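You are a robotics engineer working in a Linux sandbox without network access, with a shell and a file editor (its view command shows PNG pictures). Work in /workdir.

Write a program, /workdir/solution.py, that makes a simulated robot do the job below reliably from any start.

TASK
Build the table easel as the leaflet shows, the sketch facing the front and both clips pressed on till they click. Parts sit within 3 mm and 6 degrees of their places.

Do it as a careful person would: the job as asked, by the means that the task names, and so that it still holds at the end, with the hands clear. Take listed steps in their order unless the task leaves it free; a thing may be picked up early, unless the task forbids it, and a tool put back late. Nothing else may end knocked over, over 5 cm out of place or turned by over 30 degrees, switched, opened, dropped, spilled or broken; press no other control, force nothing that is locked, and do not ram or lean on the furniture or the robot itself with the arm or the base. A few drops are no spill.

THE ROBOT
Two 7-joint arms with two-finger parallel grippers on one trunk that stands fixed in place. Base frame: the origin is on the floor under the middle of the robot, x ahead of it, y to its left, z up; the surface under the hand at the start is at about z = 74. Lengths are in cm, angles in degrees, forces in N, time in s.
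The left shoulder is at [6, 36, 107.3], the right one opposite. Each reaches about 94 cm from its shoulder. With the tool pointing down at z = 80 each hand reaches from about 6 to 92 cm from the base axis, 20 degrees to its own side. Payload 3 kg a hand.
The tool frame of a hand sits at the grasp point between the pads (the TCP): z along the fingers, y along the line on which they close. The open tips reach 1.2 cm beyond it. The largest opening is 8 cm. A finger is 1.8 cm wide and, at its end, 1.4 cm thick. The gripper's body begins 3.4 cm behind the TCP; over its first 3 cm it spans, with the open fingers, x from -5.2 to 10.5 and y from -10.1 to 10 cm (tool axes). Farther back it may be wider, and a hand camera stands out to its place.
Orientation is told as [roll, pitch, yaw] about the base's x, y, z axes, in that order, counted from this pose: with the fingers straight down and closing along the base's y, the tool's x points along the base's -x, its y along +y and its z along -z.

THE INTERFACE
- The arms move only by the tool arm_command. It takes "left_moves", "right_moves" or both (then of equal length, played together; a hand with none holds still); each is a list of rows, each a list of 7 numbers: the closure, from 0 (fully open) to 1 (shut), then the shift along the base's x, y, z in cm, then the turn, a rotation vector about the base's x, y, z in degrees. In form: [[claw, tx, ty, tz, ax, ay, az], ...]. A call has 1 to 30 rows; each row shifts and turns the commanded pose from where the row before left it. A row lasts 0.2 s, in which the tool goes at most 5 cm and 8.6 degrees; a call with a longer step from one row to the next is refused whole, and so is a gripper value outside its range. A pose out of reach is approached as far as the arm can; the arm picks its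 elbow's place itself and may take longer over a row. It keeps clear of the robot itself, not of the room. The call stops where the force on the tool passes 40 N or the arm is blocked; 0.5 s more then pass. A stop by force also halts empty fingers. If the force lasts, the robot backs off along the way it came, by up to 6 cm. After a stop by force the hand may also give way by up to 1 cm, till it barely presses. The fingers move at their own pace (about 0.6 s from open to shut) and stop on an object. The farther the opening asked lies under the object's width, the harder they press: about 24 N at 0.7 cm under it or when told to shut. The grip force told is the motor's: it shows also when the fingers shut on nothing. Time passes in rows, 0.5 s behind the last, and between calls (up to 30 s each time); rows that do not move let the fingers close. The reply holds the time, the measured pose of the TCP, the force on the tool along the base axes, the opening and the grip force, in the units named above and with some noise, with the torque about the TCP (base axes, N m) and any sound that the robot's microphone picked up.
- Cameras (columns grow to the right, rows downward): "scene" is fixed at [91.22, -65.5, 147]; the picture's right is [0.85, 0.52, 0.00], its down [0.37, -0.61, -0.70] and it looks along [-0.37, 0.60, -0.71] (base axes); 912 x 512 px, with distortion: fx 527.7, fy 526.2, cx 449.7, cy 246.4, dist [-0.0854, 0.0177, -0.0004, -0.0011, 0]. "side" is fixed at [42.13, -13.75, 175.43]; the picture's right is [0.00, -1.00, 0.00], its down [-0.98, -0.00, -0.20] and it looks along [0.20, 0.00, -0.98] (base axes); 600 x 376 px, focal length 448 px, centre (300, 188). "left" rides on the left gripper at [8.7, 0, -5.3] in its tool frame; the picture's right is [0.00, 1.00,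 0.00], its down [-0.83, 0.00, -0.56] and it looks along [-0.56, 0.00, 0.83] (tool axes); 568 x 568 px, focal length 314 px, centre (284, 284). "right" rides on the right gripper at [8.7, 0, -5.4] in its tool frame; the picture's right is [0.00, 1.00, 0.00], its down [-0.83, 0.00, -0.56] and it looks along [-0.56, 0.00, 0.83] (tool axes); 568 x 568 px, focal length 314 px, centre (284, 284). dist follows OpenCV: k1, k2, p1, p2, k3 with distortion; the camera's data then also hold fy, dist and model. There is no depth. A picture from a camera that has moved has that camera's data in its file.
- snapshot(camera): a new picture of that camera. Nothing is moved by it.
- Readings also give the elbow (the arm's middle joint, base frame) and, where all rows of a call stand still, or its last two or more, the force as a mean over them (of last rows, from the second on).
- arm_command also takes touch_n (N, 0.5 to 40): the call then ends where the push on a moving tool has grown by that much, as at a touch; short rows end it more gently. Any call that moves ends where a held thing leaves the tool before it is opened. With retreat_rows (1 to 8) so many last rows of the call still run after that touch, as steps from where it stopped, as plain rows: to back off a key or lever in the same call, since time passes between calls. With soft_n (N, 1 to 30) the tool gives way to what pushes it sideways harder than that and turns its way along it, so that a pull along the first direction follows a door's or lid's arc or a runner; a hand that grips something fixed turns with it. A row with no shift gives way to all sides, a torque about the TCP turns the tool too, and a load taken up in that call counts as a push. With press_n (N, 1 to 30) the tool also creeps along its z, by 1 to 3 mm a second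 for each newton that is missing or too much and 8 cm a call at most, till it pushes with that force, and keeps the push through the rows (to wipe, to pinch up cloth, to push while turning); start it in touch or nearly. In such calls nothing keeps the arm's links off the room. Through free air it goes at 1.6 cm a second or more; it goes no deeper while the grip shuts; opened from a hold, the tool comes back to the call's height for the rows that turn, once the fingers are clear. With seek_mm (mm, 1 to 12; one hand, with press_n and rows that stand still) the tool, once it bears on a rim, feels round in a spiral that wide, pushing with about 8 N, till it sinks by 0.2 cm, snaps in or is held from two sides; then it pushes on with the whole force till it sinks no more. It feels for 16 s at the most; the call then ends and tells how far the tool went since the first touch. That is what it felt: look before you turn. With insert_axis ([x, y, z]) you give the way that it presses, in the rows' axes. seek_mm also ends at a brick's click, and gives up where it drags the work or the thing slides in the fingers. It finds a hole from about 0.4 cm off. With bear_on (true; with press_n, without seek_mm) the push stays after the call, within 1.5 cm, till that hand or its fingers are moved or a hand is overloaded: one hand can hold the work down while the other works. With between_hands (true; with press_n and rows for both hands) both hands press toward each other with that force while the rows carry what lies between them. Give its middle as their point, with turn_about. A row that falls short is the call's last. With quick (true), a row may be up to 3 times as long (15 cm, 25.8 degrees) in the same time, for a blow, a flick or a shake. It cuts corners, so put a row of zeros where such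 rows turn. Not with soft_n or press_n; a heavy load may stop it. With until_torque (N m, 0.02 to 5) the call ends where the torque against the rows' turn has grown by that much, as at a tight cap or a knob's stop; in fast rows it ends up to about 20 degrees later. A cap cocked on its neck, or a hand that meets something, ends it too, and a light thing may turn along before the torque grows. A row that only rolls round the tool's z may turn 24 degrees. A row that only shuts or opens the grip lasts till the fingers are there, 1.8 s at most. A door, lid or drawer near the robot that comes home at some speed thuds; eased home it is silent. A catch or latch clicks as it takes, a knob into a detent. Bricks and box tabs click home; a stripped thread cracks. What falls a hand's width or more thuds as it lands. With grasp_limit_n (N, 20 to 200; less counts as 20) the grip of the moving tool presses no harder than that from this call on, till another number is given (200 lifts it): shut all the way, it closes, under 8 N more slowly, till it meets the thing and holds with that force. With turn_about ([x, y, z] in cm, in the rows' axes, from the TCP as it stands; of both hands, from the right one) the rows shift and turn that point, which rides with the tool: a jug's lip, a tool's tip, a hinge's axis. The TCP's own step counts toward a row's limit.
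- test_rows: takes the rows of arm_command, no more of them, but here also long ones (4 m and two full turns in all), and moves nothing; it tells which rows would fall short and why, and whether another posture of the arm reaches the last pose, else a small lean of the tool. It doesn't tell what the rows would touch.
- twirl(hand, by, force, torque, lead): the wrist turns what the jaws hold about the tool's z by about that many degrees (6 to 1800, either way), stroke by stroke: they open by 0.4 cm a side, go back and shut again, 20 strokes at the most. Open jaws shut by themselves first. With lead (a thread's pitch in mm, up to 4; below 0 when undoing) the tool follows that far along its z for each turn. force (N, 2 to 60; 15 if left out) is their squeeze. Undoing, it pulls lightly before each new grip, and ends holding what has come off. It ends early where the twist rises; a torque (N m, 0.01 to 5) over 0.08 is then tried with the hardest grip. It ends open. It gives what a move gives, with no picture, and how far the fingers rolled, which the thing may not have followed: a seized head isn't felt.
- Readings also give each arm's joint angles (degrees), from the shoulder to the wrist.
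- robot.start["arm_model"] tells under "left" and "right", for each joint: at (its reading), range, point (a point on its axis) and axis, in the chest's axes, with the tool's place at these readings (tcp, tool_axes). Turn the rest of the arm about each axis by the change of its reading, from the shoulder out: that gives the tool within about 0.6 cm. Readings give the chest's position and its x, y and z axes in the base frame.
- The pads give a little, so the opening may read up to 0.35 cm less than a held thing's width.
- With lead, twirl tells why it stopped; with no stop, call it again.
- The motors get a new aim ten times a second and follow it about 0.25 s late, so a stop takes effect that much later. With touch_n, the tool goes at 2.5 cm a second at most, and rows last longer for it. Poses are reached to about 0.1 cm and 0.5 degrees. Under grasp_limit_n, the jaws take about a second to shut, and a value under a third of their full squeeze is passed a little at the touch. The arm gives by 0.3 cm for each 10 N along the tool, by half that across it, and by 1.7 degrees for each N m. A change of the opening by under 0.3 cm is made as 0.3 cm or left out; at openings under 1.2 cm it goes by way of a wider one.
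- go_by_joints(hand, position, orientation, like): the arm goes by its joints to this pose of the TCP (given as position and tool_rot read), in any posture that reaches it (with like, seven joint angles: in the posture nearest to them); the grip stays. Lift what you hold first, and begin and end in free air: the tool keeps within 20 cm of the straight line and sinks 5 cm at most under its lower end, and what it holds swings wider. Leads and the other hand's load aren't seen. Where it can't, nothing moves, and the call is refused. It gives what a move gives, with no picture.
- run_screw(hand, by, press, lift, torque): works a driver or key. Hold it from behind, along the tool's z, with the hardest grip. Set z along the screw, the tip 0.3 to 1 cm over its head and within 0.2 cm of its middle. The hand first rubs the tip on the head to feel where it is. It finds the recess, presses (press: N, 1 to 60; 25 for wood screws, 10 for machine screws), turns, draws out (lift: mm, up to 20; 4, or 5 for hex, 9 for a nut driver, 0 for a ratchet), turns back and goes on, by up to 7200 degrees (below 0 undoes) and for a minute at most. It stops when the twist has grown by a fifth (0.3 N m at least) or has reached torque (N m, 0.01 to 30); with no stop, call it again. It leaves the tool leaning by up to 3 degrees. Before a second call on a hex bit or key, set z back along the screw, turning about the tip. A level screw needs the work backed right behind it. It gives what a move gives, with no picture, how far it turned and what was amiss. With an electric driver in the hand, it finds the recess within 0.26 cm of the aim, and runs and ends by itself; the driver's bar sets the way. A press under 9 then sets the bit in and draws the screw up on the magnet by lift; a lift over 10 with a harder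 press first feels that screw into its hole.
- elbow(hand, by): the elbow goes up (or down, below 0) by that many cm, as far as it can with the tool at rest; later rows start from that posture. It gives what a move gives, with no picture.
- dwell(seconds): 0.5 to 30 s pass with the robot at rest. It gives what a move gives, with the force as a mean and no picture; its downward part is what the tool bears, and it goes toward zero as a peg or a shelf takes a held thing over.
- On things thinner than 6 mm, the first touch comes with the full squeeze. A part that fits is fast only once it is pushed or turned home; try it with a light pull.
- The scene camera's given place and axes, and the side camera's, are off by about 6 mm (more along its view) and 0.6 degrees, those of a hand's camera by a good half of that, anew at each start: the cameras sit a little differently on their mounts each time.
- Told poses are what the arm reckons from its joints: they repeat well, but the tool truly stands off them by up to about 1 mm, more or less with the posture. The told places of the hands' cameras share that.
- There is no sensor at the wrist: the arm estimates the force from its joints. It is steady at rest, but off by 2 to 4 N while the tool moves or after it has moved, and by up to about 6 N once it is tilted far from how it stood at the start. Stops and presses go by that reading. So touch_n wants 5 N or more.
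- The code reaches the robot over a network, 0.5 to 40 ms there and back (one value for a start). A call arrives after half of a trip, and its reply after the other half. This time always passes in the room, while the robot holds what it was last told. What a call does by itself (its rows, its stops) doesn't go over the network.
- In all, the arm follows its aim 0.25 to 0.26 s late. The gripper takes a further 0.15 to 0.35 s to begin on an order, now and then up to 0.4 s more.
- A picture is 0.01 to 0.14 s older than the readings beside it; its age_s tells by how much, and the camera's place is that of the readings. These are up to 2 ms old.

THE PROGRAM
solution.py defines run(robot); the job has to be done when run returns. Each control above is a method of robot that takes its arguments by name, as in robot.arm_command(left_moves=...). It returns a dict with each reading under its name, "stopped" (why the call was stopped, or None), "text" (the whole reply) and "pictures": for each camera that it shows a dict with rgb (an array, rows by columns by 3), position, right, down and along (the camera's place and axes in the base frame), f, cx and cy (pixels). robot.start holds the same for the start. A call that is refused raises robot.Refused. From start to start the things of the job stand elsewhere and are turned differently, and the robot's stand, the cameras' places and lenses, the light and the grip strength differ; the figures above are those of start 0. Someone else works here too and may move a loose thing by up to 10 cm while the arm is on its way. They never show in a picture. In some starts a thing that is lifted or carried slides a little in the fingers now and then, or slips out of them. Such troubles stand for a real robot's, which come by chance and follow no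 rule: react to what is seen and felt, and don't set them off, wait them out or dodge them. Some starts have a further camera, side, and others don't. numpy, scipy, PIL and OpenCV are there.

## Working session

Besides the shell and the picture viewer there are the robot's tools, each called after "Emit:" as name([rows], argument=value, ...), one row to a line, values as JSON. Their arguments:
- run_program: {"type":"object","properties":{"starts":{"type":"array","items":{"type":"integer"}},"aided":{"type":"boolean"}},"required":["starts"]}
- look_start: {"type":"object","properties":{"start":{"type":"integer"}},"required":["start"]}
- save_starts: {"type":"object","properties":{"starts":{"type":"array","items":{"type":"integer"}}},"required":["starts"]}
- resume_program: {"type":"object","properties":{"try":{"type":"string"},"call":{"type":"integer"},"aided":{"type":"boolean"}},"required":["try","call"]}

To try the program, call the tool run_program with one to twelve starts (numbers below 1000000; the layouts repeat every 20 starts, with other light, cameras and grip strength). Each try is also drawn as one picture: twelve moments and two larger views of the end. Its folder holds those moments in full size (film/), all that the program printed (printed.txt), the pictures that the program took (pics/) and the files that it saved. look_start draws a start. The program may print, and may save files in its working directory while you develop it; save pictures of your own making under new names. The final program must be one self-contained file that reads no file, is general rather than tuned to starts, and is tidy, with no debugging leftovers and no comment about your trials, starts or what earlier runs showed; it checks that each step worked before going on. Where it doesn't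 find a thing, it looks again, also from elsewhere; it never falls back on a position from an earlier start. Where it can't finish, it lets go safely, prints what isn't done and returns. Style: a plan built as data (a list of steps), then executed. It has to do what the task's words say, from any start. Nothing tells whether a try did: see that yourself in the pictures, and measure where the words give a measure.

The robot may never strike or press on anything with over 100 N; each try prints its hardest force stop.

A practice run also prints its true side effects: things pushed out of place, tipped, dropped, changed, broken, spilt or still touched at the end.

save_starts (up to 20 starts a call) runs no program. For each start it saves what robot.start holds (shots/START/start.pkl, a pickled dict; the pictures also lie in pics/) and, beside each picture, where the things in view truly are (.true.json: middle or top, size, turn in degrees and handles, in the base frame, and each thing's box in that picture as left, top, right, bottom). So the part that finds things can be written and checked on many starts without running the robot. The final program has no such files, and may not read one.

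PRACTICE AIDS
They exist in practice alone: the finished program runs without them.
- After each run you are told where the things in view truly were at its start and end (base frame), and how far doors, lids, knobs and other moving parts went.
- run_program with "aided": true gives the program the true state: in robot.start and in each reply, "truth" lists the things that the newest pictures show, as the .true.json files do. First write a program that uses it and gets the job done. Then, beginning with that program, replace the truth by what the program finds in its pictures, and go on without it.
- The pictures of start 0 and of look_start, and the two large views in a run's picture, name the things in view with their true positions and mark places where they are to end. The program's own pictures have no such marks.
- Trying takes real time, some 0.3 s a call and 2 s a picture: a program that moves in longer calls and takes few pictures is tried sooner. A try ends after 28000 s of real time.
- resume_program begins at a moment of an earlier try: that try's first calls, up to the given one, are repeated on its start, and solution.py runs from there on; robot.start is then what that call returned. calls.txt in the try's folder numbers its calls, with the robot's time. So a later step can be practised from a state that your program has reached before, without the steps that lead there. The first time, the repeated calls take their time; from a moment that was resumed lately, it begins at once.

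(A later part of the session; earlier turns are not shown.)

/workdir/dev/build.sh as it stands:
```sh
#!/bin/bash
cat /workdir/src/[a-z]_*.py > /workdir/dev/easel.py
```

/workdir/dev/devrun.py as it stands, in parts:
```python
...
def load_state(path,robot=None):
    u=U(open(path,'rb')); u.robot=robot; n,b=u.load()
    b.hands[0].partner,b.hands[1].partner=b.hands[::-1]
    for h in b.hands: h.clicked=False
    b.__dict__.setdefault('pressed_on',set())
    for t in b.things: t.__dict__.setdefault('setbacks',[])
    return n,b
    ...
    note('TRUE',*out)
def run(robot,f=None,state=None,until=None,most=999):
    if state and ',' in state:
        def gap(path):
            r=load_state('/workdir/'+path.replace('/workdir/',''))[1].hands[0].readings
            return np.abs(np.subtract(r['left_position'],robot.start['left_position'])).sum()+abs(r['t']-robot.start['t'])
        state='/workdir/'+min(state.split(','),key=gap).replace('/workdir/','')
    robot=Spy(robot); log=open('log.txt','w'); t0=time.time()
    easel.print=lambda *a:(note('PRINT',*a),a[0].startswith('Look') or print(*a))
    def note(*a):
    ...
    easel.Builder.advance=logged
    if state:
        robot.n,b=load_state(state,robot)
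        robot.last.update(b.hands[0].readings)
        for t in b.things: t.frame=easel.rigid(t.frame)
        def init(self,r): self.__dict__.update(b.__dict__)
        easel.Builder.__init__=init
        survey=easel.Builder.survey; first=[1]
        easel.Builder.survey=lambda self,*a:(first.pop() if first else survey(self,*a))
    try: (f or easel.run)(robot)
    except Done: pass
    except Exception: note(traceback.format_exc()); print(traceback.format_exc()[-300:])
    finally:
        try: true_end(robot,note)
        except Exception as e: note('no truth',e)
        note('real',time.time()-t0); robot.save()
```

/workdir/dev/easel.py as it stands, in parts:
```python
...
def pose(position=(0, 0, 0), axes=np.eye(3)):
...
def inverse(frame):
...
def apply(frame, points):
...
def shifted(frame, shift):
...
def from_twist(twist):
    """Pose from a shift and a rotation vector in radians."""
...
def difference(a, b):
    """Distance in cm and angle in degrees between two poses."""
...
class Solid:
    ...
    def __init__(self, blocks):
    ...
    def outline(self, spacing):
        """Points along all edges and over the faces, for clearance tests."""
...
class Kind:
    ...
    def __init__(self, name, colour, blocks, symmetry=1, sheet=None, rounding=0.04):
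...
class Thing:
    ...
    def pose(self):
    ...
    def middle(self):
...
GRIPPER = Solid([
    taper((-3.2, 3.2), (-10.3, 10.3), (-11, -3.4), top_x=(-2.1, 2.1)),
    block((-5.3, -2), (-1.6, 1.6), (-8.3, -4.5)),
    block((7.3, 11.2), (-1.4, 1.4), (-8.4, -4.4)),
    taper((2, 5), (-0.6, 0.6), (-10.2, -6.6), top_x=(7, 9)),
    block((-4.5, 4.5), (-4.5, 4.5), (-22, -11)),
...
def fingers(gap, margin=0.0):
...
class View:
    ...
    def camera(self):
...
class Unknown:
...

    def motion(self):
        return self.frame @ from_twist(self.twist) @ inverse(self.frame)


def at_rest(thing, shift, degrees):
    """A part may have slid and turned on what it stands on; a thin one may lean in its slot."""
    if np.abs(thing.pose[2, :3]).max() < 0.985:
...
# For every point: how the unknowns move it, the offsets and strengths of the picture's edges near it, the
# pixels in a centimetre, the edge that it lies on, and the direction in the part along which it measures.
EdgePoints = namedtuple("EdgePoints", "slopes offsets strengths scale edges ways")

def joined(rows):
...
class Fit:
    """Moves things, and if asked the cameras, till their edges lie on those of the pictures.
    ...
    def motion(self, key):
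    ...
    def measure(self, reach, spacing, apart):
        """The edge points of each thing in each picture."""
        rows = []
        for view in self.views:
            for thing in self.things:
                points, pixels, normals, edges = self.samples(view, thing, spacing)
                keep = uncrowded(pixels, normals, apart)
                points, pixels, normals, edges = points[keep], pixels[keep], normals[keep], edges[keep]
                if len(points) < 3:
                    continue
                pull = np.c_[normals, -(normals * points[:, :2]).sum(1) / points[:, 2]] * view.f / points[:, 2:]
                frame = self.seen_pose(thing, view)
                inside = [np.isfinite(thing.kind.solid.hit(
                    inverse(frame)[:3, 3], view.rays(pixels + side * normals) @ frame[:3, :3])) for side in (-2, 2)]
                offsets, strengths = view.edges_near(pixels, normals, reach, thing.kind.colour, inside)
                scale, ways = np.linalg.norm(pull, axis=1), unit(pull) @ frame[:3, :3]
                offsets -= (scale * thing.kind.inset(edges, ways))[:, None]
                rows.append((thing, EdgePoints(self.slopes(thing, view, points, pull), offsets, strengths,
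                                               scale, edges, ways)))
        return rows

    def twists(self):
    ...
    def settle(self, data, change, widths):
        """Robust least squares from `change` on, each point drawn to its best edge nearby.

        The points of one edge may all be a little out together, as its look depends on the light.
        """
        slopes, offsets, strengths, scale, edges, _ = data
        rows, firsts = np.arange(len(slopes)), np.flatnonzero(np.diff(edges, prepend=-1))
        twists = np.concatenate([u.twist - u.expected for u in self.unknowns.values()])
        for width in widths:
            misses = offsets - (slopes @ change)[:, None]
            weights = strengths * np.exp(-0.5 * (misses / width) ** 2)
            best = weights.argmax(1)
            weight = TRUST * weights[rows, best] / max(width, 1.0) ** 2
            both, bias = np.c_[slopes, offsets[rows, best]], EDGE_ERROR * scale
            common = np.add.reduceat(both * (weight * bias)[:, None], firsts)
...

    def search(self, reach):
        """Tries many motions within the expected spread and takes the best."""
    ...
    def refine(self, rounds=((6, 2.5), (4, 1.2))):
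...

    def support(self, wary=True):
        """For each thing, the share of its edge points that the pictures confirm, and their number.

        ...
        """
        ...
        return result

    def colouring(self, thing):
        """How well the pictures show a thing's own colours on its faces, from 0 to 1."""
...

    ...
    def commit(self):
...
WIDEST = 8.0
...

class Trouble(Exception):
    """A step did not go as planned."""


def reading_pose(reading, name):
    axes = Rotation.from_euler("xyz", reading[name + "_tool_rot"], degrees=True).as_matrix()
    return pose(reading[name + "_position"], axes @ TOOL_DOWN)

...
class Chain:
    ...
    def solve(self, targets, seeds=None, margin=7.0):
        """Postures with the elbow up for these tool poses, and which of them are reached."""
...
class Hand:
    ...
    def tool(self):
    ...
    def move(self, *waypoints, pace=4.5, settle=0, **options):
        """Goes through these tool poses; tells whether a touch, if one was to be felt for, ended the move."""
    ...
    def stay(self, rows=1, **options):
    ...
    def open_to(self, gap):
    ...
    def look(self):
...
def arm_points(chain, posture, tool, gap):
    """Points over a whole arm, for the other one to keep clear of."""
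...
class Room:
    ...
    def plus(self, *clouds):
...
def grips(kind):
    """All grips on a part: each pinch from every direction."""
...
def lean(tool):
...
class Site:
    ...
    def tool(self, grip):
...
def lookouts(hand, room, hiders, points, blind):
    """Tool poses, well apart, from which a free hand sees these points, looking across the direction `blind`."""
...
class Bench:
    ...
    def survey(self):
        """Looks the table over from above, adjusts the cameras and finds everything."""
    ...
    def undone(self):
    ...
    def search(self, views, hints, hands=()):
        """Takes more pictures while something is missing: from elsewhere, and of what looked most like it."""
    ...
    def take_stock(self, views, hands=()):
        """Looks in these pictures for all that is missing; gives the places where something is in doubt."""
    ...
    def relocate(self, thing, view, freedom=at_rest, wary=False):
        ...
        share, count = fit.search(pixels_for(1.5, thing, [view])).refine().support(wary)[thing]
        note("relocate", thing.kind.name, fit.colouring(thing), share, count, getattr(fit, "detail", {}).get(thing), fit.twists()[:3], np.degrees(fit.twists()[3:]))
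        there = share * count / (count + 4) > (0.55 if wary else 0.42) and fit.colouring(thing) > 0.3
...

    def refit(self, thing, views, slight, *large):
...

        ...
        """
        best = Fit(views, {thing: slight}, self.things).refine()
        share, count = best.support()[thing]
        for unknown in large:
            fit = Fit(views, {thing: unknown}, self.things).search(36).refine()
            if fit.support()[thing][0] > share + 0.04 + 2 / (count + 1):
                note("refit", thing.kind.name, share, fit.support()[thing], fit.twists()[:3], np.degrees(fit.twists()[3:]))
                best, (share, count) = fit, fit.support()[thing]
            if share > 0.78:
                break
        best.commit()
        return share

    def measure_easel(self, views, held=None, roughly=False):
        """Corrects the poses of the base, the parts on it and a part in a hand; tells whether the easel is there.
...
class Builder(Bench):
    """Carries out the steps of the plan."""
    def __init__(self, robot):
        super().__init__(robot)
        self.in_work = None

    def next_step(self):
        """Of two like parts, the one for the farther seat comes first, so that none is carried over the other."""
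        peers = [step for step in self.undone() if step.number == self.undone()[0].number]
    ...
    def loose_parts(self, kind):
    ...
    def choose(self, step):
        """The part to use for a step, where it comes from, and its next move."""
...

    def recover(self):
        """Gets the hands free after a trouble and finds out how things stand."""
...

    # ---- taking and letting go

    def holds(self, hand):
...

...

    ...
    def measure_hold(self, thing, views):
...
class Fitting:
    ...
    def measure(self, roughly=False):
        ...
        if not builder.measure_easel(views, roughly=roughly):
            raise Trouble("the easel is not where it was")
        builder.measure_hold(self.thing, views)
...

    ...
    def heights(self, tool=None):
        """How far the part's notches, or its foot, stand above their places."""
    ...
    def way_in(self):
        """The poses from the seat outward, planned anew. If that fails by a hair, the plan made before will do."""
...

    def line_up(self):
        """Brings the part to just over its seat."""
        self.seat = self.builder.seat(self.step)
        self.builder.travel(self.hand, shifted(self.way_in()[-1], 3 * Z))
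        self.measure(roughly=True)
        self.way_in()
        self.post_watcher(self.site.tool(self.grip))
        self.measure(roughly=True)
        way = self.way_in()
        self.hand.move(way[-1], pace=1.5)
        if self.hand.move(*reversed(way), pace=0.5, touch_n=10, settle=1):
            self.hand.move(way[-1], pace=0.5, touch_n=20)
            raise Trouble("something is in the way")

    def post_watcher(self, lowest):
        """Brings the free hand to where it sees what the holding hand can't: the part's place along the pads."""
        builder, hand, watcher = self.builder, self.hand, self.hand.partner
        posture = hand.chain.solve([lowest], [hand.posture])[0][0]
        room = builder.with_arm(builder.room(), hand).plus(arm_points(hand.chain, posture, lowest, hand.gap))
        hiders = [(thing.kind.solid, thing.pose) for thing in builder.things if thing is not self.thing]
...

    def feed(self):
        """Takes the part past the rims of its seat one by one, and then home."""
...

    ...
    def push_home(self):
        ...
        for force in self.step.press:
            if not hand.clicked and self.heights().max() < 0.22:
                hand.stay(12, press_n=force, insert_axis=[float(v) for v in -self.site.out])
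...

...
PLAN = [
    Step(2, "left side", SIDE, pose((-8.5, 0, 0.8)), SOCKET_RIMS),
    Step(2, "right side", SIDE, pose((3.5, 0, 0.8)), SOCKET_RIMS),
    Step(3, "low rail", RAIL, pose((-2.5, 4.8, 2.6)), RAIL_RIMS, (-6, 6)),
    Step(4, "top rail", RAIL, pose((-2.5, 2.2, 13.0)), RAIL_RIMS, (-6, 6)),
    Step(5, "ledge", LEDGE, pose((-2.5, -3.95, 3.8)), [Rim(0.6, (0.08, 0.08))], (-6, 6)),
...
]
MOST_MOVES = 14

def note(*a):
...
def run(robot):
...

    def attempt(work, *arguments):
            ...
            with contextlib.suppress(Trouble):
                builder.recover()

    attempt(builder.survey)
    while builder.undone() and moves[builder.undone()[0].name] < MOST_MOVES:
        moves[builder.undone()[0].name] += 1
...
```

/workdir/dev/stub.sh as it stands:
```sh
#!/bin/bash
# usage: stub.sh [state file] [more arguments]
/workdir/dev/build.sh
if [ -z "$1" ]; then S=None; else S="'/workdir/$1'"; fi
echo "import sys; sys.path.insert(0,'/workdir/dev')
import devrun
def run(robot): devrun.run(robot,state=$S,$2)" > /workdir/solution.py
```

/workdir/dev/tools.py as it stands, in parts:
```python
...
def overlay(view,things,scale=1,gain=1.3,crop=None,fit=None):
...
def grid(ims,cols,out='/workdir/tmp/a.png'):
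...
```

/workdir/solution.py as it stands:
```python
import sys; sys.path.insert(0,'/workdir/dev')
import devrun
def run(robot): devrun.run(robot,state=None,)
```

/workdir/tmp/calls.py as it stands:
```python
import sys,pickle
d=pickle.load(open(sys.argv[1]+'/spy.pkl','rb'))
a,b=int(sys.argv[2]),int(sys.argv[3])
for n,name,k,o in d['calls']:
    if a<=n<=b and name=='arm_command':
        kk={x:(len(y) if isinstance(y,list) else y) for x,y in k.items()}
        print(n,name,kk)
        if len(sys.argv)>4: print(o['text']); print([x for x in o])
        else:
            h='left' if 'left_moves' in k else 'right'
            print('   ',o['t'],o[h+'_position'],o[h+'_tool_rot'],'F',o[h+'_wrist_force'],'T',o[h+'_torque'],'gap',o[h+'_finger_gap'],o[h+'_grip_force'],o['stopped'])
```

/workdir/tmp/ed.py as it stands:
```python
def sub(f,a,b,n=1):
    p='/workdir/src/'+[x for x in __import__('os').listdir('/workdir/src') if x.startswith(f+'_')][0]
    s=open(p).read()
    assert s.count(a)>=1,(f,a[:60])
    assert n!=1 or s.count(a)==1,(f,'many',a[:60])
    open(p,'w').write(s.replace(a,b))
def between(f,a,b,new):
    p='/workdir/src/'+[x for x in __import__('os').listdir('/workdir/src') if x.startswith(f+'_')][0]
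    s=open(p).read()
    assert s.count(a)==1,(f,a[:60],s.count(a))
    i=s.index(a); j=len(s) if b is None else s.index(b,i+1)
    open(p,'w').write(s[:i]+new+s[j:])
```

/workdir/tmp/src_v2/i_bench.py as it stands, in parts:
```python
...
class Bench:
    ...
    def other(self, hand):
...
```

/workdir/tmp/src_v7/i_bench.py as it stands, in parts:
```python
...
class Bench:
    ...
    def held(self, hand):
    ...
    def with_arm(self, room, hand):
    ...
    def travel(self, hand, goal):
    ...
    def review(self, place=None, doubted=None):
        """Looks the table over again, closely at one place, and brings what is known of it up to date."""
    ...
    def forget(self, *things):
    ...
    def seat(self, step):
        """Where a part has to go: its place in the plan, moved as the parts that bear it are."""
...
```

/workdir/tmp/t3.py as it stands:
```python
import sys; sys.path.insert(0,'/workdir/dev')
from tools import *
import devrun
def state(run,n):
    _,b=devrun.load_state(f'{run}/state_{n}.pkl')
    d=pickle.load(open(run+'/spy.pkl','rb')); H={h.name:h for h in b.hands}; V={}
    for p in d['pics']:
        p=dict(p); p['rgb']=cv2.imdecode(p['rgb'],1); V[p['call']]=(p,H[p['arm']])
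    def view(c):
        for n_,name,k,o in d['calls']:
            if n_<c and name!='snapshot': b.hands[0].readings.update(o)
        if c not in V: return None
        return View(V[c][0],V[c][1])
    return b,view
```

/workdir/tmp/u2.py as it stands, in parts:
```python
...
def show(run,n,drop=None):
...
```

```bash
cd /workdir && python3 tmp/calls.py runs/038_start59 489 502 | cut -c1-250; python3 tmp/calls.py runs/038_start66 337 348| cut -c1-250; grep -h -B1 "pressed" runs/03[78]_*/log.txt | grep -h " home " | awk '{print $5,$8,$9,$10}' | tr '\n' ';'; grep -h -A2 " home " runs/03[678]_*/log.txt | grep -c pressed
```

```text
489 arm_command {'right_moves': 2, 'touch_n': 7}
    675.3 [49.0, -3.51, 95.28] [19.3, 0.1, 89.3] F [-0.5, -0.1, -0.4] T [0.26, 0.0, 0.07] gap 1.25 29.8 None
490 arm_command {'right_moves': 4, 'touch_n': 7}
    676.6 [49.02, -3.49, 94.99] [19.3, 0.1, 89.3] F [-1.4, -0.4, 0.0] T [0.03, -0.05, -0.03] gap 1.25 29.5 None
491 arm_command {'right_moves': 5, 'touch_n': 7}
    678.2 [48.78, -3.54, 94.48] [19.4, -0.4, 89.3] F [-1.7, 0.0, 0.4] T [0.05, -0.06, 0.02] gap 1.25 30.0 None
494 arm_command {'right_moves': 2, 'touch_n': 7}
    680.4 [48.77, -3.54, 94.48] [18.9, -0.5, 88.8] F [-0.5, -0.3, 0.2] T [0.18, 0.15, -0.06] gap 1.25 30.2 None
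495 arm_command {'right_moves': 5, 'touch_n': 9}
    682.0 [48.81, -3.55, 94.45] [18.9, -0.5, 88.8] F [-0.7, -0.5, 1.6] T [0.08, 0.1, 0.09] gap 1.25 30.0 stopped in row 5 (right hand): the force on the tool changed by as much as was asked; the commanded pose now lies on the row's line, as far along
496 arm_command {'right_moves': 3}
    683.1 [49.05, -3.49, 95.26] [18.9, -0.5, 88.8] F [-0.8, -0.8, -0.5] T [0.07, -0.05, 0.07] gap 1.25 29.9 None
499 arm_command {'right_moves': 2, 'touch_n': 7}
    685.1 [49.05, -3.49, 95.25] [19.7, -0.4, 89.6] F [-1.5, -0.4, -0.7] T [0.12, -0.05, -0.17] gap 1.25 30.3 None
500 arm_command {'right_moves': 3, 'touch_n': 7}
    686.2 [49.01, -3.54, 94.99] [19.7, -0.4, 89.1] F [-1.6, -1.0, -0.4] T [0.17, -0.2, -0.09] gap 1.25 29.4 None
501 arm_command {'right_moves': 5, 'touch_n': 7}
    687.8 [48.93, -3.57, 94.81] [19.7, -0.4, 89.1] F [-1.0, -0.6, 0.2] T [0.02, 0.02, 0.15] gap 1.25 29.8 stopped in row 5 (right hand): the force on the tool changed by as much as was asked; the commanded pose now lies on the row's line, as far alon
337 arm_command {'left_moves': 5, 'touch_n': 7}
    438.8 [55.53, 18.86, 94.29] [-19.7, 5.3, -84.9] F [-0.2, -0.2, 0.4] T [-0.06, -0.08, 0.12] gap 1.27 29.3 None
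340 arm_command {'left_moves': 2, 'touch_n': 7}
    440.6 [55.5, 18.8, 94.3] [-20.0, 5.7, -85.0] F [0.7, 0.8, 1.0] T [-0.08, -0.03, 0.15] gap 1.27 29.0 None
341 arm_command {'left_moves': 5, 'touch_n': 9}
    442.2 [55.54, 18.8, 94.26] [-19.8, 5.8, -85.0] F [0.7, 0.5, 3.4] T [-0.04, -0.09, 0.07] gap 1.27 28.5 stopped in row 5 (left hand): the force on the tool changed by as much as was asked; the commanded pose now lies on the row's line, as far along
342 arm_command {'left_moves': 3}
    443.3 [55.78, 18.92, 95.06] [-20.2, 5.5, -85.0] F [0.2, 0.2, 1.4] T [-0.14, -0.03, -0.01] gap 1.27 29.0 None
345 arm_command {'left_moves': 2, 'touch_n': 7}
    445.0 [55.79, 18.91, 95.05] [-20.2, 5.5, -85.0] F [0.5, 0.3, 1.3] T [-0.14, -0.02, 0.0] gap 1.27 29.0 None
346 arm_command {'left_moves': 4, 'touch_n': 7}
    446.3 [55.7, 18.91, 94.63] [-20.2, 5.5, -85.0] F [0.3, -0.3, 1.2] T [0.07, -0.07, 0.13] gap 1.27 28.5 None
347 arm_command {'left_moves': 5, 'touch_n': 7}
    447.8 [55.69, 18.94, 94.61] [-20.2, 5.4, -85.3] F [0.2, -0.6, 3.2] T [0.04, -0.12, 0.14] gap 1.27 28.8 stopped in row 5 (left hand): the force on the tool changed by as much as was asked; the commanded pose now lies on the row's line, as far alon
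[0.31] [1.5 0.2 2.5];[0.22] [-2.4 1.6 8.2];[0.2] [-4.1 6.4 21.5];[0.24] [-3.6 4.5 24.8];[0.23] [-4.3 4.4 23.2];[0.34] [-0.5 1 -0.2];[0.37] [1.3 0.9 1.4];[-0.28] [-0.1 1.1 -0.5];[0.39] [0.3 1.5 2.3];83
```

```bash
cd /workdir && grep -B3 -A3 "pressed .. False" runs/03[678]_*/log.txt | grep -v measure | cut -c6-170 | head -40; for d in runs/038_*; do awk '/====/{s=$NF} s=="clip" && / home /{printf "%s ", $5}' $d/log.txt; done
```

```text
036_start36/log.txt-370 494s at [0.16] [[0 -0.01]] 0
036_start36/log.txt-372 497s home 0 [0.11] [[0.06 0.01]] [2.3 0.9 6.4] (0 0)
036_start36/log.txt:373 500s pressed 18 False [0.05] [[0.17 0.01]] [1.5 3.4 18]
036_start36/log.txt-374 503s heard snap
036_start36/log.txt-374 503s pressed 30 True [-0.09] [[0.19 -0.02]] [3.4 2.9 29.6]

037_start47/log.txt-420 531s at [0.34] [[-0.02 0.03]] 0
037_start47/log.txt-422 535s home 0 [0.31] [[0 0.02]] [1.5 0.2 2.5] (0 0)
037_start47/log.txt:423 538s pressed 18 False [0.18] [[-0.01 0.05]] [0.4 1.7 17.5]
037_start47/log.txt:424 540s pressed 30 False [-0.15] [[-0.07 0.05]] [1.8 4.6 29.1]
037_start47/log.txt-427 542s refit clip 0.69 (0.88 102) [0.2 0 -0.31] [0.61 4.66 0]

037_start48/log.txt-344 447s at [0.25] [[-0.04 -0.01]] 0
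037_start48/log.txt-346 450s home 0 [0.22] [[0.06 0]] [-2.4 1.6 8.2] (0 0)
037_start48/log.txt:347 453s pressed 18 False [0.16] [[0.26 0]] [-4.1 3 17]
037_start48/log.txt:348 456s pressed 30 False [0.06] [[0.54 0.04]] [-5.7 7.4 27.8]
037_start48/log.txt-351 457s at [0.24] [[-0.09 -0.01]] 0
037_start48/log.txt-353 461s home 0 [0.2] [[0.09 -0.03]] [-4.1 6.4 21.5] (0 0)
037_start48/log.txt:354 464s pressed 18 False [0.22] [[0.03 -0.02]] [-3.6 4.7 17.4]
037_start48/log.txt:355 467s pressed 30 False [0.13] [[0.26 0]] [-4.9 6.5 29.9]
037_start48/log.txt-358 468s at [0.33] [[-0.09 -0.02]] 0
037_start48/log.txt-360 471s home 0 [0.24] [[0.13 0.01]] [-3.6 4.5 24.8] (0 0)
037_start48/log.txt:361 474s pressed 18 False [0.3] [[0.02 -0.02]] [-3.2 3 17.3]
037_start48/log.txt:362 477s pressed 30 False [0.23] [[0.18 -0.03]] [-5.7 7.2 28.6]
037_start48/log.txt-365 478s at [0.32] [[-0.12 0.01]] 0
037_start48/log.txt-367 481s home 0 [0.23] [[0.16 0.01]] [-4.3 4.4 23.2] (0 0)
037_start48/log.txt:368 484s pressed 18 False [0.28] [[-0.05 0]] [-2.7 2.8 17.7]
037_start48/log.txt:369 487s pressed 30 False [0.19] [[0.26 0]] [-4.4 6.9 29]
037_start48/log.txt-372 488s at [0.29] [[-0.17 0.03]] 0

037_start49/log.txt-382 503s at [0.32] [[0 -0.03]] 0
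037_start49/log.txt-384 507s home 0 [0.34] [[0.04 0]] [-0.5 1 -0.2] (0 0)
037_start49/log.txt:385 510s pressed 18 False [0.24] [[0.07 0.02]] [1.2 2 18.1]
037_start49/log.txt:386 512s pressed 30 False [-0.03] [[0.14 0.03]] [2.8 3.6 30.4]
037_start49/log.txt-389 513s refit clip 0.47 (0.55 85) [0.01 0.01 -0.08] [-0.3 5.95 0.02]
037_start49/log.txt-389 513s at [0.22] [[0.33 0.02]] 0
037_start49/log.txt-391 517s home 0 [0.37] [[-0.01 0.03]] [1.3 0.9 1.4] (0 0)
037_start49/log.txt:392 520s pressed 18 False [0.27] [[0.09 0.01]] [2.8 2 19.4]
037_start49/log.txt:393 523s pressed 30 False [-0.09] [[0.13 0.05]] [2.1 2.4 28.7]
037_start49/log.txt-396 524s refit clip 0.41 (0.56 66) [-0.06 0 0.93] [-0.09 3.01 -0.01]
[0.19] [0.2] [0.17] [0.24] [0.2] [0.2] [0.2] [0.16] [0.24] [0.18] [0.21] [0.17] [0.19] [0.22] [0.23] [0.17] [0.12] [0.18] [0.15] [0.22] [0.18] [0.24] [0.21] [0.17] [0.1] [0.15] 
```

```bash
cd /workdir && cat tmp/replay.py; nproc; free -g | head -2; du -sh runs; df -h /workdir | tail -1
```

```text
# offline replay of the measurements of one insertion
import sys; sys.path.insert(0,'/workdir/tmp')
from t3 import *
def setup(run,n):
    b,view=state(run,n)
    way=[l for l in open(run+'/log.txt') if l.startswith(f'{n} ') and ' way ' in l][0]
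    step=[s for s in PLAN if s.name in way][0]
    thing,source,_,move=b.choose(step)
    if thing.hand is None: thing.hand=move.hand; thing.grip=move.grip; thing.frame=inverse(move.grip.tool)
    return b,view,step,thing,move
if __name__=='__main__':
    run,n=sys.argv[1],int(sys.argv[2]); b,view,step,thing,move=setup(run,n)
    easel.note=lambda *a:print(*map(devrun.fmt,a))
    for c in map(int,sys.argv[3].split(',')):
        vs=[view(c-1),view(c)]
        b.measure_easel(vs,roughly=True); b.measure_hold(thing,vs); b.measure_easel(vs,thing)
        for s in PLAN[:2]: print(tw(inverse(b.base.pose@s.seat)@b.seated[s.name].pose))
    T=[b.base,*b.seated.values(),thing]
    crop=[int(a) for a in sys.argv[5].split(',')] if len(sys.argv)>5 else None
    grid([overlay(vs[0],T,1.3),overlay(vs[1],T,float(sys.argv[4]),crop=crop)],2)
2
               total        used        free      shared  buff/cache   available
Mem:               3           0           3           0           0           3
13G	runs
/dev/vda        252G   14G   68G  18% /
```

```bash
cd /workdir && cat > tmp/edit1.py <<'E'
import sys; sys.path.insert(0,'/workdir/tmp')
from ed import *
sub('d','''    def motion(self):
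        return self.frame @ from_twist(self.twist) @ inverse(self.frame)
''','''    def motion(self):
        return self.frame @ from_twist(self.twist) @ inverse(self.frame)

    def plausible(self):
        return (np.abs(self.twist - self.expected) < 3.5 * self.spread).all()
''')
sub('d','''# pixels in a centimetre, the edge that it lies on, and the direction in the part along which it measures.
EdgePoints = namedtuple("EdgePoints", "slopes offsets strengths scale edges ways")''',
'''# pixels in a centimetre, the edge that it lies on, the direction in the part along which it measures, and
# whether it lies within the part's outline.
EdgePoints = namedtuple("EdgePoints", "slopes offsets strengths scale edges ways inner")''')
sub('d','''                                               scale, edges, ways)))''','''                                               scale, edges, ways, inside[0] & inside[1])))''')
sub('d','slopes, offsets, strengths, scale, edges, _ = data','slopes, offsets, strengths, scale, edges = data[:5]')
between('d','    def support(self, wary=True):','    def colouring(','''    def support(self, wary=True, inner=1.0):
        """For each thing, the share of its edge points that the pictures confirm, and their number.

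        If wary, the edges across each axis count on their own too: a bar's long edges can't outvote its ends.
        `inner` is how much it counts that an edge between two faces of the thing doesn't show.
        """
        rows, result = self.measure(4, 4, 3.5), dict.fromkeys(self.things, (0.0, 0))
        for thing in self.things:
            data = joined([row for row in rows if row[0] is thing])
            if data is not None:
                found = (data.strengths * (np.abs(data.offsets) < 1.2)).max(1) > 0.25
                weights = data.ways ** 2 * np.where(data.inner & ~found, inner, 1)[:, None]
                overall = found.sum() / weights.sum()
                by_axis = (found @ weights + 6 * overall) / (weights.sum(0) + 6)
                result[thing] = min(overall, by_axis.min() + 0.2 if wary else 1), len(found)
        return result

''')
sub('i',', getattr(fit, "detail", {}).get(thing)','')
between('i','        best = Fit(views, {thing: slight}, self.things).refine()','        best.commit()','''        best = Fit(views, {thing: slight}, self.things).refine()
        share, count = best.support(inner=0.3)[thing]
        for unknown in large:
            fit = Fit(views, {thing: unknown}, self.things).search(36).refine()
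            support = fit.support(inner=0.3)[thing]
            if support[0] > share + 0.04 + 2 / (count + 1) and unknown.plausible():
                note("refit", thing.kind.name, share, support, fit.twists()[:3], np.degrees(fit.twists()[3:]))
                best, (share, count) = fit, support
            if share > 0.82:
                break
''')
E
python3 tmp/edit1.py && dev/build.sh && cat > tmp/x4.py <<'E'
# own-camera measurement of the hold right after each take, against the truth
import sys,re,glob,time; sys.path.insert(0,'/workdir/tmp')
from t3 import *
import importlib.util
spec=importlib.util.spec_from_file_location('old','/workdir/tmp/old_easel.py')
NAMES={v:k for k,v in devrun.NAMES.items()}
def cases(run):
    L=open(run+'/log.txt').read().split('\n'); n=None
    for i,l in enumerate(L):
        w=l.split()
        if len(w)>3 and w[2]=='====': n=int(w[0]); state=0
        elif n and len(w)>3 and w[2]=='way' and 'put in' in l: state=1; name=l
        elif n and len(w)>3 and w[2]=='gripped' and state==1: state=2; g=int(w[0])
        elif n and len(w)>3 and w[2]=='at' and state==2: state=3; yield n,g,int(w[0]),name
for run in sys.argv[2:]:
    d=pickle.load(open(run+'/spy.pkl','rb')); truth={p['call']:p['truth'] for p in d['pics']}
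    for n,g,c,name in cases(run):
        step=[s for s in PLAN if s.name in name][0]
        if not re.search(sys.argv[1],step.name): continue
        b,view=state(run,n); m=re.search(r'put in (\w+) \[(.*?)\] (\S+)',name); h=[x for x in b.hands if x.name==m[1]][0]
        view(g+1); t=min(b.loose_parts(step.kind),key=lambda t:np.linalg.norm(t.middle()-h.tool[:3,3]))
        rel=inverse(t.pose)@h.tool
        grip=min(grips(t.kind),key=lambda q:difference(q.closing,rel)[0]+difference(q.closing,rel)[1]/5+5*np.linalg.norm(q.tool[:3,3]-np.array(m[2].split(),float)))
        v=view(c); t.frame,t.hand,t.grip=inverse(grip.tool),h,grip
        easel.note=lambda *a:None
        b.measure_easel([v],roughly=True)
        notes=[]; easel.note=lambda *a:notes.append(' '.join(map(devrun.fmt,a[2:])))
        s=b.measure_hold(t,[v])
        tr=truth[c]; tr=tr['things'] if isinstance(tr,dict) else tr
        e=min(((np.array(x['centre'])-t.middle())@h.tool[:3,:3] for x in tr if x['name']==NAMES[t.kind.name]),key=np.linalg.norm,default=np.zeros(3))
        print(run[5:],c,step.name,round(s,2),e.round(2),'BAD' if np.linalg.norm(e)>.3 else '',*notes,flush=True)
E
(python3 tmp/x4.py . runs/038_start5[6-9] runs/038_start6[01] runs/037_start4[4-9] > tmp/o1.txt 2>&1 &) ; time python3 tmp/x4.py . runs/038_start6[2-7] runs/037_start5* > tmp/o2.txt 2>&1; sleep 20; cat tmp/o1.txt tmp/o2.txt | wc -l; cat tmp/o1.txt tmp/o2.txt | grep -E "BAD|\(|Error|start65" | cut -c1-200
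```

```text
197
038_start56 74 left side 0.94 [-0.01 -0.04  0.06]  0.8 (0.94 211) [0.01 0.03 -0.08] [0.04 -0.12 -0.08]
038_start56 273 ledge 0.91 [ 0.05 -0.    0.05]  0.82 (0.91 234) [0 -0.01 -0.06] [-0.13 -0.11 0.45]
038_start56 412 right clip 0.85 [-0.   -0.02  0.1 ]  0.79 (0.85 122) [0.12 0.02 -0.07] [-0.73 0.62 0.08]
038_start57 112 low rail 0.74 [ 0.01 -0.02  0.09]  0.62 (0.74 118) [-0.04 -0.01 -0.05] [-0.21 0.44 0.05]
038_start57 224 ledge 0.94 [-0.12 -0.03  0.09]  0.63 (0.94 272) [0.12 0.04 -0.17] [0.23 -12.08 -0.09]
038_start58 35 right side 0.95 [-0.11  0.07  0.64] BAD
038_start58 355 right clip 0.99 [-0.04  0.02  0.06]  0.91 (0.99 79) [0.13 -0.02 -0.08] [-0.01 0.2 0.06]
038_start59 341 ledge 0.95 [-0.04 -0.06 -0.02]  0.71 (0.95 304) [-0.05 0 -0.02] [-0.23 -4.93 -0.02]
038_start60 411 right clip 0.95 [-0.03 -0.1   0.06]  0.88 (0.95 90) [0.05 0.05 -0.12] [0.24 0.82 0.15]
038_start61 230 ledge 0.9 [-0.   -0.11 -0.05]  0.77 (0.9 199) [0.03 0.04 -0.13] [-0.13 -0.53 0.17]
037_start44 308 left clip 0.84 [-0.11 -0.04  0.09]  0.33 (0.84 69) [0.18 0.03 0.66] [-0.49 1.21 0.02]
037_start44 353 right clip 0.81 [-0.26  0.07  0.32] BAD 0.71 (0.81 78) [0.3 0.01 -0.37] [0.09 -2.74 0.01]
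037_start45 264 board 0.97 [-0.11 -0.02  0.01]  0.84 (0.97 260) [0.07 -0.02 0.05] [0.01 0.35 -0.03]
037_start46 74 left side 0.99 [-0.03 -0.02  0.05]  0.57 (0.99 177) [-0.11 -0.01 1.83] [0.08 0.25 -0.03]
037_start47 357 board 0.93 [0.08 0.   0.14]  0.52 (0.93 288) [-0.08 0.02 1.07] [0.04 -0.49 -0.06]
037_start47 456 right clip 0.9 [ 0.04 -0.02  0.19]  0.59 (0.9 98) [0.26 0.02 -0.2] [-0.31 0.15 -0.17]
037_start47 502 cup 0.84 [-0.09  0.01 -0.11]  0.53 (0.78 200) [-0.51 -0.03 0.84] [-0.4 -4.07 -0.06] 0.78 (0.84 240) [-0.53 -0.04 0.84] [-0.42 -6.96 -0.14]
037_start48 236 ledge 0.95 [-0.05 -0.    0.07]  0.9 (0.95 283) [0.09 0.01 -0.15] [-0.1 0.02 0.03]
037_start48 281 board 0.98 [ 0.05 -0.02 -0.01]  0.8 (0.98 252) [-0.06 -0.01 0] [-0.09 0.26 0.14]
038_start62 359 right clip 0.81 [ 0.12 -0.06 -0.04]  0.41 (0.81 86) [0.33 0.03 -0.08] [0.53 -0.72 -0.14]
038_start63 315 board 0.87 [ 0.05 -0.07  0.07]  0.67 (0.87 177) [-0.06 0.02 -0.07] [0 -0.15 0.06]
038_start64 363 left clip 0.95 [-0.13 -0.01  0.02]  0.85 (0.95 100) [0.23 0.01 -0.19] [0.17 0.51 0.17]
038_start65 36 right side 0.99 [0.   0.02 0.03] 
038_start65 74 left side 0.99 [0.01 0.05 0.09] 
038_start65 112 low rail 0.91 [-0.03 -0.    0.2 ] 
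038_start65 174 top rail 0.8 [-0.01  0.07  0.02] 
038_start65 236 ledge 0.94 [ 0.05 -0.01 -0.04] 
038_start65 280 board 0.71 [0.04 0.1  0.07] 
038_start66 36 right side 0.88 [-0.    0.01  0.04]  0.43 (0.65 200) [0.13 -0.02 1.63] [0.33 -1.91 0.17] 0.65 (0.75 188) [0.12 -0.03 2.59] [0.13 0.59 0.09] 0.75 (0.88 167) [0.04 -0.03 3.45] [0.2 0.02 -
038_start66 281 board 0.91 [-0.04  0.04 -0.08]  0.77 (0.91 259) [-0.08 -0.03 0.12] [0 0.71 -0.05]
038_start67 157 low rail 0.87 [0.02 0.07 0.01]  0.78 (0.87 114) [-0.01 -0.01 0.3] [-0.07 1.7 -0.15]
038_start67 450 right clip 0.95 [ 0.02 -0.07 -0.01]  0.8 (0.95 89) [0.08 0.01 -0.18] [-0.08 0.4 0.02]
038_start67 502 cup 0.98 [-0.03  0.07 -0.03]  0.26 (0.98 152) [0.26 -0.03 0.43] [0.16 6.51 0.09]
037_start50 37 left side 0.97 [ 0.   -0.04 -0.03]  0.56 (0.97 219) [-0.01 0.02 0.77] [-0.09 0.4 0.13]
037_start50 274 ledge 0.95 [ 0.05 -0.06 -0.  ]  0.88 (0.95 247) [-0.05 0.01 -0.01] [-0.12 -3.55 -0.02]
037_start51 248 ledge 0.96 [ 0.02 -0.    0.06]  0.83 (0.96 242) [-0.08 -0.02 0.15] [0.12 -3.68 0.07]
037_start52 168 top rail 0.9 [ 0.01 -0.    0.15]  0.74 (0.9 124) [0.06 0 -0.13] [-0.27 -0.02 0.06]
037_start52 273 ledge 0.96 [-0.02 -0.05 -0.05]  0.9 (0.96 294) [0.18 0.01 -0.06] [0.2 -1.4 -0.23]
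037_start52 440 left clip 0.93 [-0.02 -0.02  0.18]  0.45 (0.93 77) [0.01 0.07 0.18] [0.18 0.36 -0.02]
037_start54 36 left side 0.96 [0.04 0.   0.07]  0.74 (0.96 225) [-0.05 0 -0.06] [-0.2 0.23 -0.18]
037_start54 340 board 0.91 [-0.07  0.09  0.01]  0.45 (0.91 246) [0.01 -0.03 1.36] [-0.01 0.24 -0.01]
037_start54 524 cup 0.88 [ 0.06  0.03 -0.15]  0.76 (0.88 112) [-0.32 -0.06 0.11] [-0.79 6.63 0.17]
037_start55 276 board 0.9 [-0.13  0.02 -0.08]  0.72 (0.9 269) [0.07 -0.02 0.07] [0.04 0.52 0.17]
real	3m20.204s
user	3m14.421s
sys	0m3.974s
```

```bash
cd /workdir && grep -n "inner=0.3" src/i_bench.py && cat > tmp/edit2.py <<'E'
import sys; sys.path.insert(0,'/workdir/tmp')
from ed import *
sub('f','''class Trouble(Exception):
    """A step did not go as planned."""
''','''class Trouble(Exception):
    """A step did not go as planned."""


class Mislaid(Trouble):
    """Things on the table don't stand as they were believed to."""
''')
sub('j','raise Trouble("the easel is not where it was")','raise Mislaid("the easel is not where it was")')
sub('j','raise Trouble("something is in the way")','raise Mislaid("something is in the way")')
between('j','    def recover(self):','    # ---- taking and letting go','''    def recover(self, trouble):
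        """Gets the hands free after a trouble and finds out how things stand."""
        thing, place = self.in_work, self.in_work and self.in_work.middle()
        for hand in self.hands:
            hand.stay(2)
            if self.held(hand) and not self.holds(hand):
                self.forget(self.held(hand))
                hand.move(shifted(hand.tool, 4 * Z), pace=1, touch_n=15)
        if not (thing in self.things and thing.hand):
            return self.review(place, thing)
        watchers = self.post_watcher(thing, thing.pose, thing.hand.tool)
        self.measure_hold(thing, [watcher.look() for watcher in watchers])
        if isinstance(trouble, Mislaid) or len(thing.setbacks) % 2 == 0:
            self.review()

    def post_watcher(self, thing, place, tool):
        """Brings the free hand to where it will see what the holding hand can't: how the part sits along the pads.

        Gives the hands that can watch the part when it is at this place and the holding hand at this pose.
        """
        hand, watcher = thing.hand, thing.hand.partner
        posture = hand.chain.solve([tool], [hand.posture])[0][0]
        room = self.with_arm(self.room(), hand).plus(arm_points(hand.chain, posture, tool, hand.gap))
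        hiders = [(other.kind.solid, other.pose) for other in self.things if other is not thing]
        hiders += [(GRIPPER, tool), (fingers(round(hand.gap, 1)), tool)]
        for lookout in lookouts(watcher, room, hiders, apply(place, thing.kind.outline[::5]), tool[:3, 0]):
            with contextlib.suppress(Trouble):
                self.travel(watcher, lookout)
                watcher.open_to(WIDEST)
                note("watcher", apply(inverse(place), (lookout @ watcher.mount)[:3, 3]), lean(lookout))
                return [hand, watcher]
        return [hand]

''')
between('j','    def line_up(self):','    def feed(self):','''    def line_up(self):
        """Brings the part to just over its seat."""
        builder, hand = self.builder, self.hand
        self.seat = builder.seat(self.step)
        above = [shifted(self.way_in()[-1], height * Z) for height in (3, 1.5, 0)]
        builder.travel(hand, above[hand.chain.solve(above, margin=3.0)[1].argmax()])
        self.measure(roughly=True)
        with contextlib.suppress(Trouble):
            self.way_in()
        at_rim = shifted(self.seat, self.step.rims[-1].height * self.site.out)
        self.watchers = builder.post_watcher(self.thing, at_rim, self.site.tool(self.grip))
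        self.measure(roughly=True)
        way = self.way_in()
        hand.move(way[-1], pace=1.5)
        if hand.move(*reversed(way), pace=0.5, touch_n=10, settle=1):
            hand.move(way[-1], pace=0.5, touch_n=20)
            raise Mislaid("something is in the way")

''')
sub('j','self.heights().max() < 0.22:','self.heights().max() < 0.28:')
sub('k','builder.recover()','builder.recover(trouble)')
E
python3 tmp/edit2.py && dev/build.sh && grep -n "def travel" -A14 src/i_bench.py
```

```text
238:        share, count = best.support(inner=0.3)[thing]
241:            support = fit.support(inner=0.3)[thing]
44:    def travel(self, hand, goal):
45-        thing = self.held(hand)
46-        room = self.with_arm(self.room(thing), hand.partner)
47-        gap = hand.gap if thing else max(hand.gap, WIDEST * (1 - hand.closure))
48-        route = next(filter(hand.can_follow, room.routes(hand, goal, gap, thing and (thing.kind.solid, thing.frame))), None)
49-        if route is None:
50-            raise Trouble(f"there is no clear way for the {hand.name} hand")
51-        hand.move(*route, settle=1)
52-        if difference(hand.tool, goal)[0] > 1:
53-            raise Trouble(f"the {hand.name} hand fell short")
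54-
55-    def park(self, hand, insist=True):
56-        """Takes a hand out to its side, and the other one first if that is in its way."""
57-        goal = pose((36, 56 * hand.outward, 113), TOOL_DOWN)
58-        try:
```

```bash
cd /workdir && cat > tmp/edit3.py <<'E'
import sys; sys.path.insert(0,'/workdir/tmp')
from ed import *
sub('j','''        self.in_work = None
        thing, source, move = self.choose(step)
        self.in_work = thing
''','''        self.in_work = next((thing for thing in self.things if thing.hand), None)
        self.dead_ends += 1
        thing, source, move = self.choose(step)
        self.in_work, self.dead_ends = thing, 0
''')
sub('j','''        super().__init__(robot)
        self.in_work = None''','''        super().__init__(robot)
        self.in_work, self.dead_ends = None, 0''')
sub('k','MOST_MOVES = 14','MOST_MOVES, MOST_DEAD_ENDS = 14, 4')
sub('k','moves[builder.undone()[0].name] < MOST_MOVES:','moves[builder.undone()[0].name] < MOST_MOVES and builder.dead_ends < MOST_DEAD_ENDS:')
E
python3 tmp/edit3.py && sed -i "s/b.__dict__.setdefault('pressed_on',set())/b.__dict__.setdefault('pressed_on',set()); b.__dict__.setdefault('dead_ends',0)/" dev/devrun.py && dev/build.sh && ls runs/037_start46/*.pkl | head -8; awk '$1>=97 && $1<=190' runs/037_start46/log.txt | grep -v "seated" | cut -c1-170 | head -60; sed -n 108,116p runs/037_start46/calls.txt | cut -c1-150
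```

```text
runs/037_start46/spy.pkl
runs/037_start46/state_145.pkl
runs/037_start46/state_167.pkl
runs/037_start46/state_189.pkl
runs/037_start46/state_20.pkl
runs/037_start46/state_211.pkl
runs/037_start46/state_233.pkl
runs/037_start46/state_255.pkl
97 137s measure si 0.97/468 ba 0.66/363 [0.09 0.08 0.11]
97 137s released 0.97 [0 0.05 -0.03 -0.04 0.04 -0.19]
97 137s ==== low rail
97 137s way low rail put in left [0.6 0 2.6] 0.9 0.04 [59.01 13.6 76.63] None
103 156s relocate rail 0.99 1 224 (1 [1 1 1]) [0 -0.03 0] [-0.88 -0.02 0.13]
106 159s relocate rail 0.98 0.98 123 (0.98 [1 0.98 0.99]) [0.02 -0.02 0] [-0.3 -0.03 0.01]
108 162s gripped 0.85 25.2 [0.3 0 0.3]
112 168s heard thud
112 168s PRINT Looking again, because stopped in row 18 (left hand): the held thing left the tool; the commanded pose is now the measured one.
112 168s TROUBLE stopped in row 18 (left hand): the held thing left the tool; the commanded pose is now the measured one
145 210s seeking rail 4 False 0.05
145 210s seeking rail 14 False 0.53
145 210s seeking rail 8 True 0.79
145 210s found rail 0.79 [37.11 32.54 75.39] [0 0 1]
145 210s measure si 0.94/629 si 0.94/872 ba 0.83/2212 [0.02 0.03 0.02]
145 210s ==== low rail
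145 210s PRINT Looking again, because no grip leads from where the rail is to its seat.
145 210s TROUBLE no grip leads from where the rail is to its seat
167 273s measure si 0.93/272 si 0.93/460 ba 0.84/1281 [0 0.02 0.03]
167 273s ==== low rail
167 273s PRINT Looking again, because no grip leads from where the rail is to its seat.
167 273s TROUBLE no grip leads from where the rail is to its seat
189 335s measure si 0.93/269 si 0.93/463 ba 0.85/1271 [0.01 0.02 0.02]
189 335s ==== low rail
189 335s PRINT Looking again, because no grip leads from where the rail is to its seat.
189 335s TROUBLE no grip leads from where the rail is to its seat
108 161.6 s arm_command
109 162.9 s arm_command
110 163.6 s arm_command
111 163.8 s test_rows
112 167.8 s arm_command
113 168.7 s arm_command
114 170.8 s arm_command
115 171.7 s arm_command
116 171.7 s test_rows
```

```bash
cd /workdir && python3 - <<'E'
import re
s=open('dev/devrun.py').read()
s=s.replace("def run(robot,f=None,state=None,until=None,most=999):","def run(robot,f=None,state=None,until=None,most=999,fallen=False):")
s=s.replace("""        easel.Builder.survey=lambda self,*a:(first.pop() if first else survey(self,*a))
""","""        easel.Builder.survey=lambda self,*a:(first.pop() if first else survey(self,*a))
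        if fallen:  # resumed just after a slip that happened in the earlier try
            t,_,m=b.choose(b.next_step()); t.hand,t.grip,t.frame=m.hand,m.grip,easel.inverse(m.grip.tool); b.in_work=t
            b.hands[0].readings.update(robot.start); robot.last.update(robot.start)
            for h in b.hands: h.aim=h.tool; h.closure=1.0 if h is m.hand else 1-h.gap/8
            def again(self): raise easel.Trouble('resumed')
            easel.Builder.survey=again
""")
open('dev/devrun.py','w').write(s)
E
cat > tmp/x5.py <<'E'
# replays the search for a fallen part: RUN state first last kind
import sys,time; sys.path.insert(0,'/workdir/tmp')
from t3 import *
run,n,a,z=sys.argv[1],*map(int,sys.argv[2:5]); b,view=state('runs/'+run,n)
t,_,m=b.choose(b.next_step()); b.forget(t)
easel.note=lambda *a:print(*map(devrun.fmt,a))
views=[v for v in map(view,range(a,z+1)) if v]
t0=time.time(); print(b.take_stock(views),time.time()-t0)
new=b.things[-1]; vs=sorted(views,key=lambda v:np.linalg.norm(v.camera()[:3,3]-new.middle()))[:4]
grid([overlay(v,[new],1.1) for v in vs[:2]],2)
pickle.dump((new.frame,),open('tmp/found.pkl','wb'))
t0=time.time()
try:
    t,src,m=b.choose(b.next_step()); print(t.middle(),m.action,m.hand.name,m.grip.tool[:3,3],lean(src.tool(m.grip)),time.time()-t0)
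except Trouble as e: print(e,time.time()-t0)
E
python3 tmp/x5.py 037_start46 97 113 145
```

```text
seeking rail 4 False 0.05
seeking rail 14 False 0.53
seeking rail 8 True 0.79
found rail 0.79 [54.61 24.08 75.59] [-0.05 1 0.03]
[] 11.452666521072388
[37.11794023 32.52142902 75.42390558] put in right [-0.6  0.   1.8] 0.6719493561052778 1.9541444778442383
```

View /workdir/tmp/a.png

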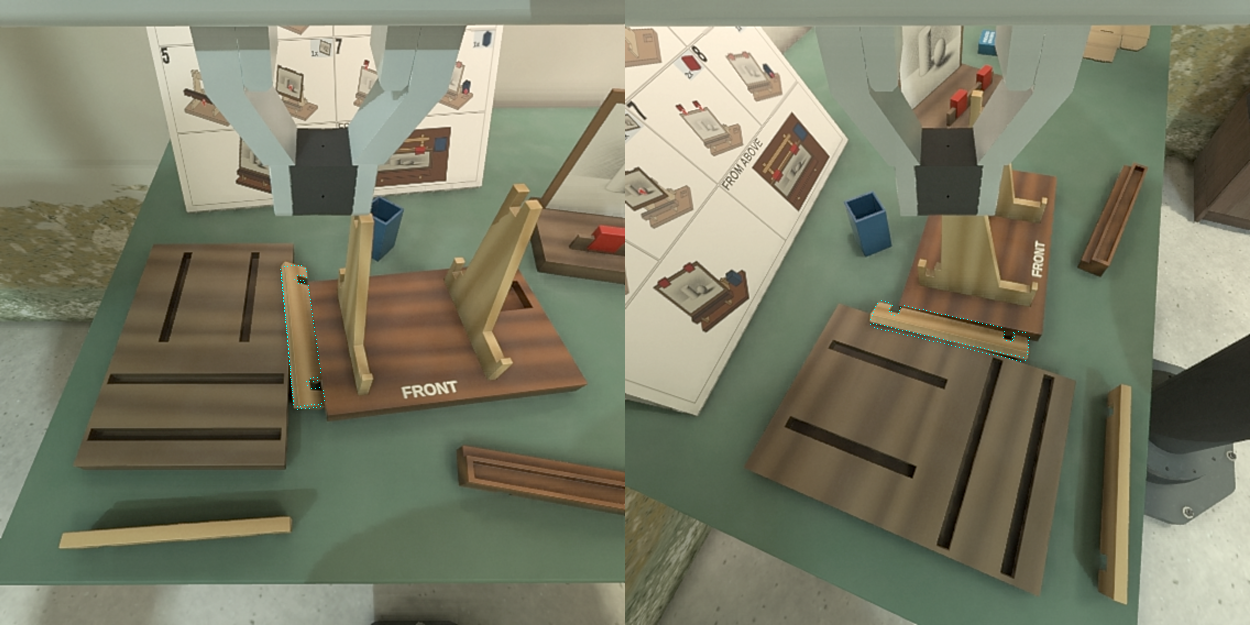

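```bash
cd /workdir && dev/stub.sh runs/037_start46/state_97.pkl "fallen=True,until='ledge'" && cat solution.py
```

```text
import sys; sys.path.insert(0,'/workdir/dev')
import devrun
def run(robot): devrun.run(robot,state='/workdir/runs/037_start46/state_97.pkl',fallen=True,until='ledge')
```

Emit:
resume_program(try="037_start46", call=112, aided=true)

```text
start 46: the program ran to its end; ended at 459 s after 181 calls; force stops 0; side effects: none; picture: runs/039_start46/film.png
truly, at the start (base frame, cm): easel base middle [54.5, 10.6, 75.0], turned -83.0 degrees; easel side middle [59.2, 37.6, 82.1], turned -90.0 degrees; easel side middle [59.1, 29.6, 82.1], turned -90.0 degrees; cross rail middle [49.2, 33.6, 76.2], turned -90.0 degrees; cross rail middle [37.1, 32.5, 75.4], turned -87.0 degrees; pencil ledge middle [40.2, 1.3, 75.1], turned -100.0 degrees; drawing board middle [71.3, -15.9, 82.2], turned -102.0 degrees; stump cup middle [67.7, 14.9, 77.0], turned 48.0 degrees; board clip middle [65.0, -10.6, 77.9], turned -102.0 degrees; board clip middle [63.4, -18.4, 77.9], turned -102.0 degrees; board holder middle [67.3, -15.1, 76.0], turned -102.0 degrees; slotted rack middle [54.2, 33.6, 74.9], turned -90.0 degrees; eraser pack middle [67.0, -37.0, 74.9], turned -83.0 degrees; brown mailer left inner wall middle [49.6, -41.6, 74.1], turned to 0.0 degrees (shut 90.0, open 0.0); brown mailer left wall top middle [49.6, -44.5, 74.1], turned to 0.0 degrees (shut 90.0, open 0.0); brown mailer left outer wall middle [49.6, -47.5, 74.1], turned to -0.0 degrees (shut 90.0, open 0.0)
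truly, at the end (base frame, cm): easel base middle [54.5, 10.6, 75.0], turned -83.0 degrees; easel side middle [53.5, 19.0, 82.3], turned -83.0 degrees; easel side middle [54.9, 7.1, 82.3], turned -83.0 degrees; cross rail middle [54.6, 24.1, 75.7], turned -173.0 degrees; cross rail middle [59.0, 13.6, 78.0], turned -83.0 degrees; pencil ledge middle [40.2, 1.3, 75.1], turned -100.0 degrees; drawing board middle [71.3, -15.9, 82.2], turned -102.0 degrees; stump cup middle [67.7, 14.9, 77.0], turned 48.0 degrees; board clip middle [65.0, -10.6, 77.9], turned -102.0 degrees; board clip middle [63.4, -18.4, 77.9], turned -102.0 degrees; slotted rack middle [54.2, 33.6, 74.9], turned -90.0 degrees; brown mailer left inner wall middle [49.6, -41.6, 74.1], turned to 0.0 degrees (shut 90.0, open 0.0); brown mailer left wall top middle [49.6, -44.5, 74.1], turned to 0.0 degrees (shut 90.0, open 0.0)
truly, parts that move: brown mailer left inner wall turns from 90 (shut) to 0 (open) degrees: 0 at the start, 0 to 0 on the way, 0 at the end; brown mailer left wall top turns from 90 (shut) to 0 (open) degrees: 0 at the start, 0 to 0 on the way, 0 at the end; brown mailer left outer wall turns from 90 (shut) to 0 (open) degrees: -0 at the start, -0 to -0 on the way, -0 at the end; brown mailer left front ear turns from 90 (shut) to 0 (open) degrees: -0 at the start, -0 to -0 on the way, -0 at the end; brown mailer left back ear turns from 90 (shut) to 0 (open) degrees: 0 at the start, 0 to 0 on the way, 0 at the end; brown mailer front wall turns from 90 (shut) to 0 (open) degrees: 0 at the start, 0 to 0 on the way, 0 at the end; brown mailer left lid wing turns from 90 (shut) to 0 (open) degrees: 0 at the start, 0 to 0 on the way, 0 at the end; brown mailer right front ear turns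 from 90 (shut) to 0 (open) degrees: -0 at the start, -0 to -0 on the way, -0 at the end
Not done: top rail, ledge, board, left clip, right clip, cup.
```

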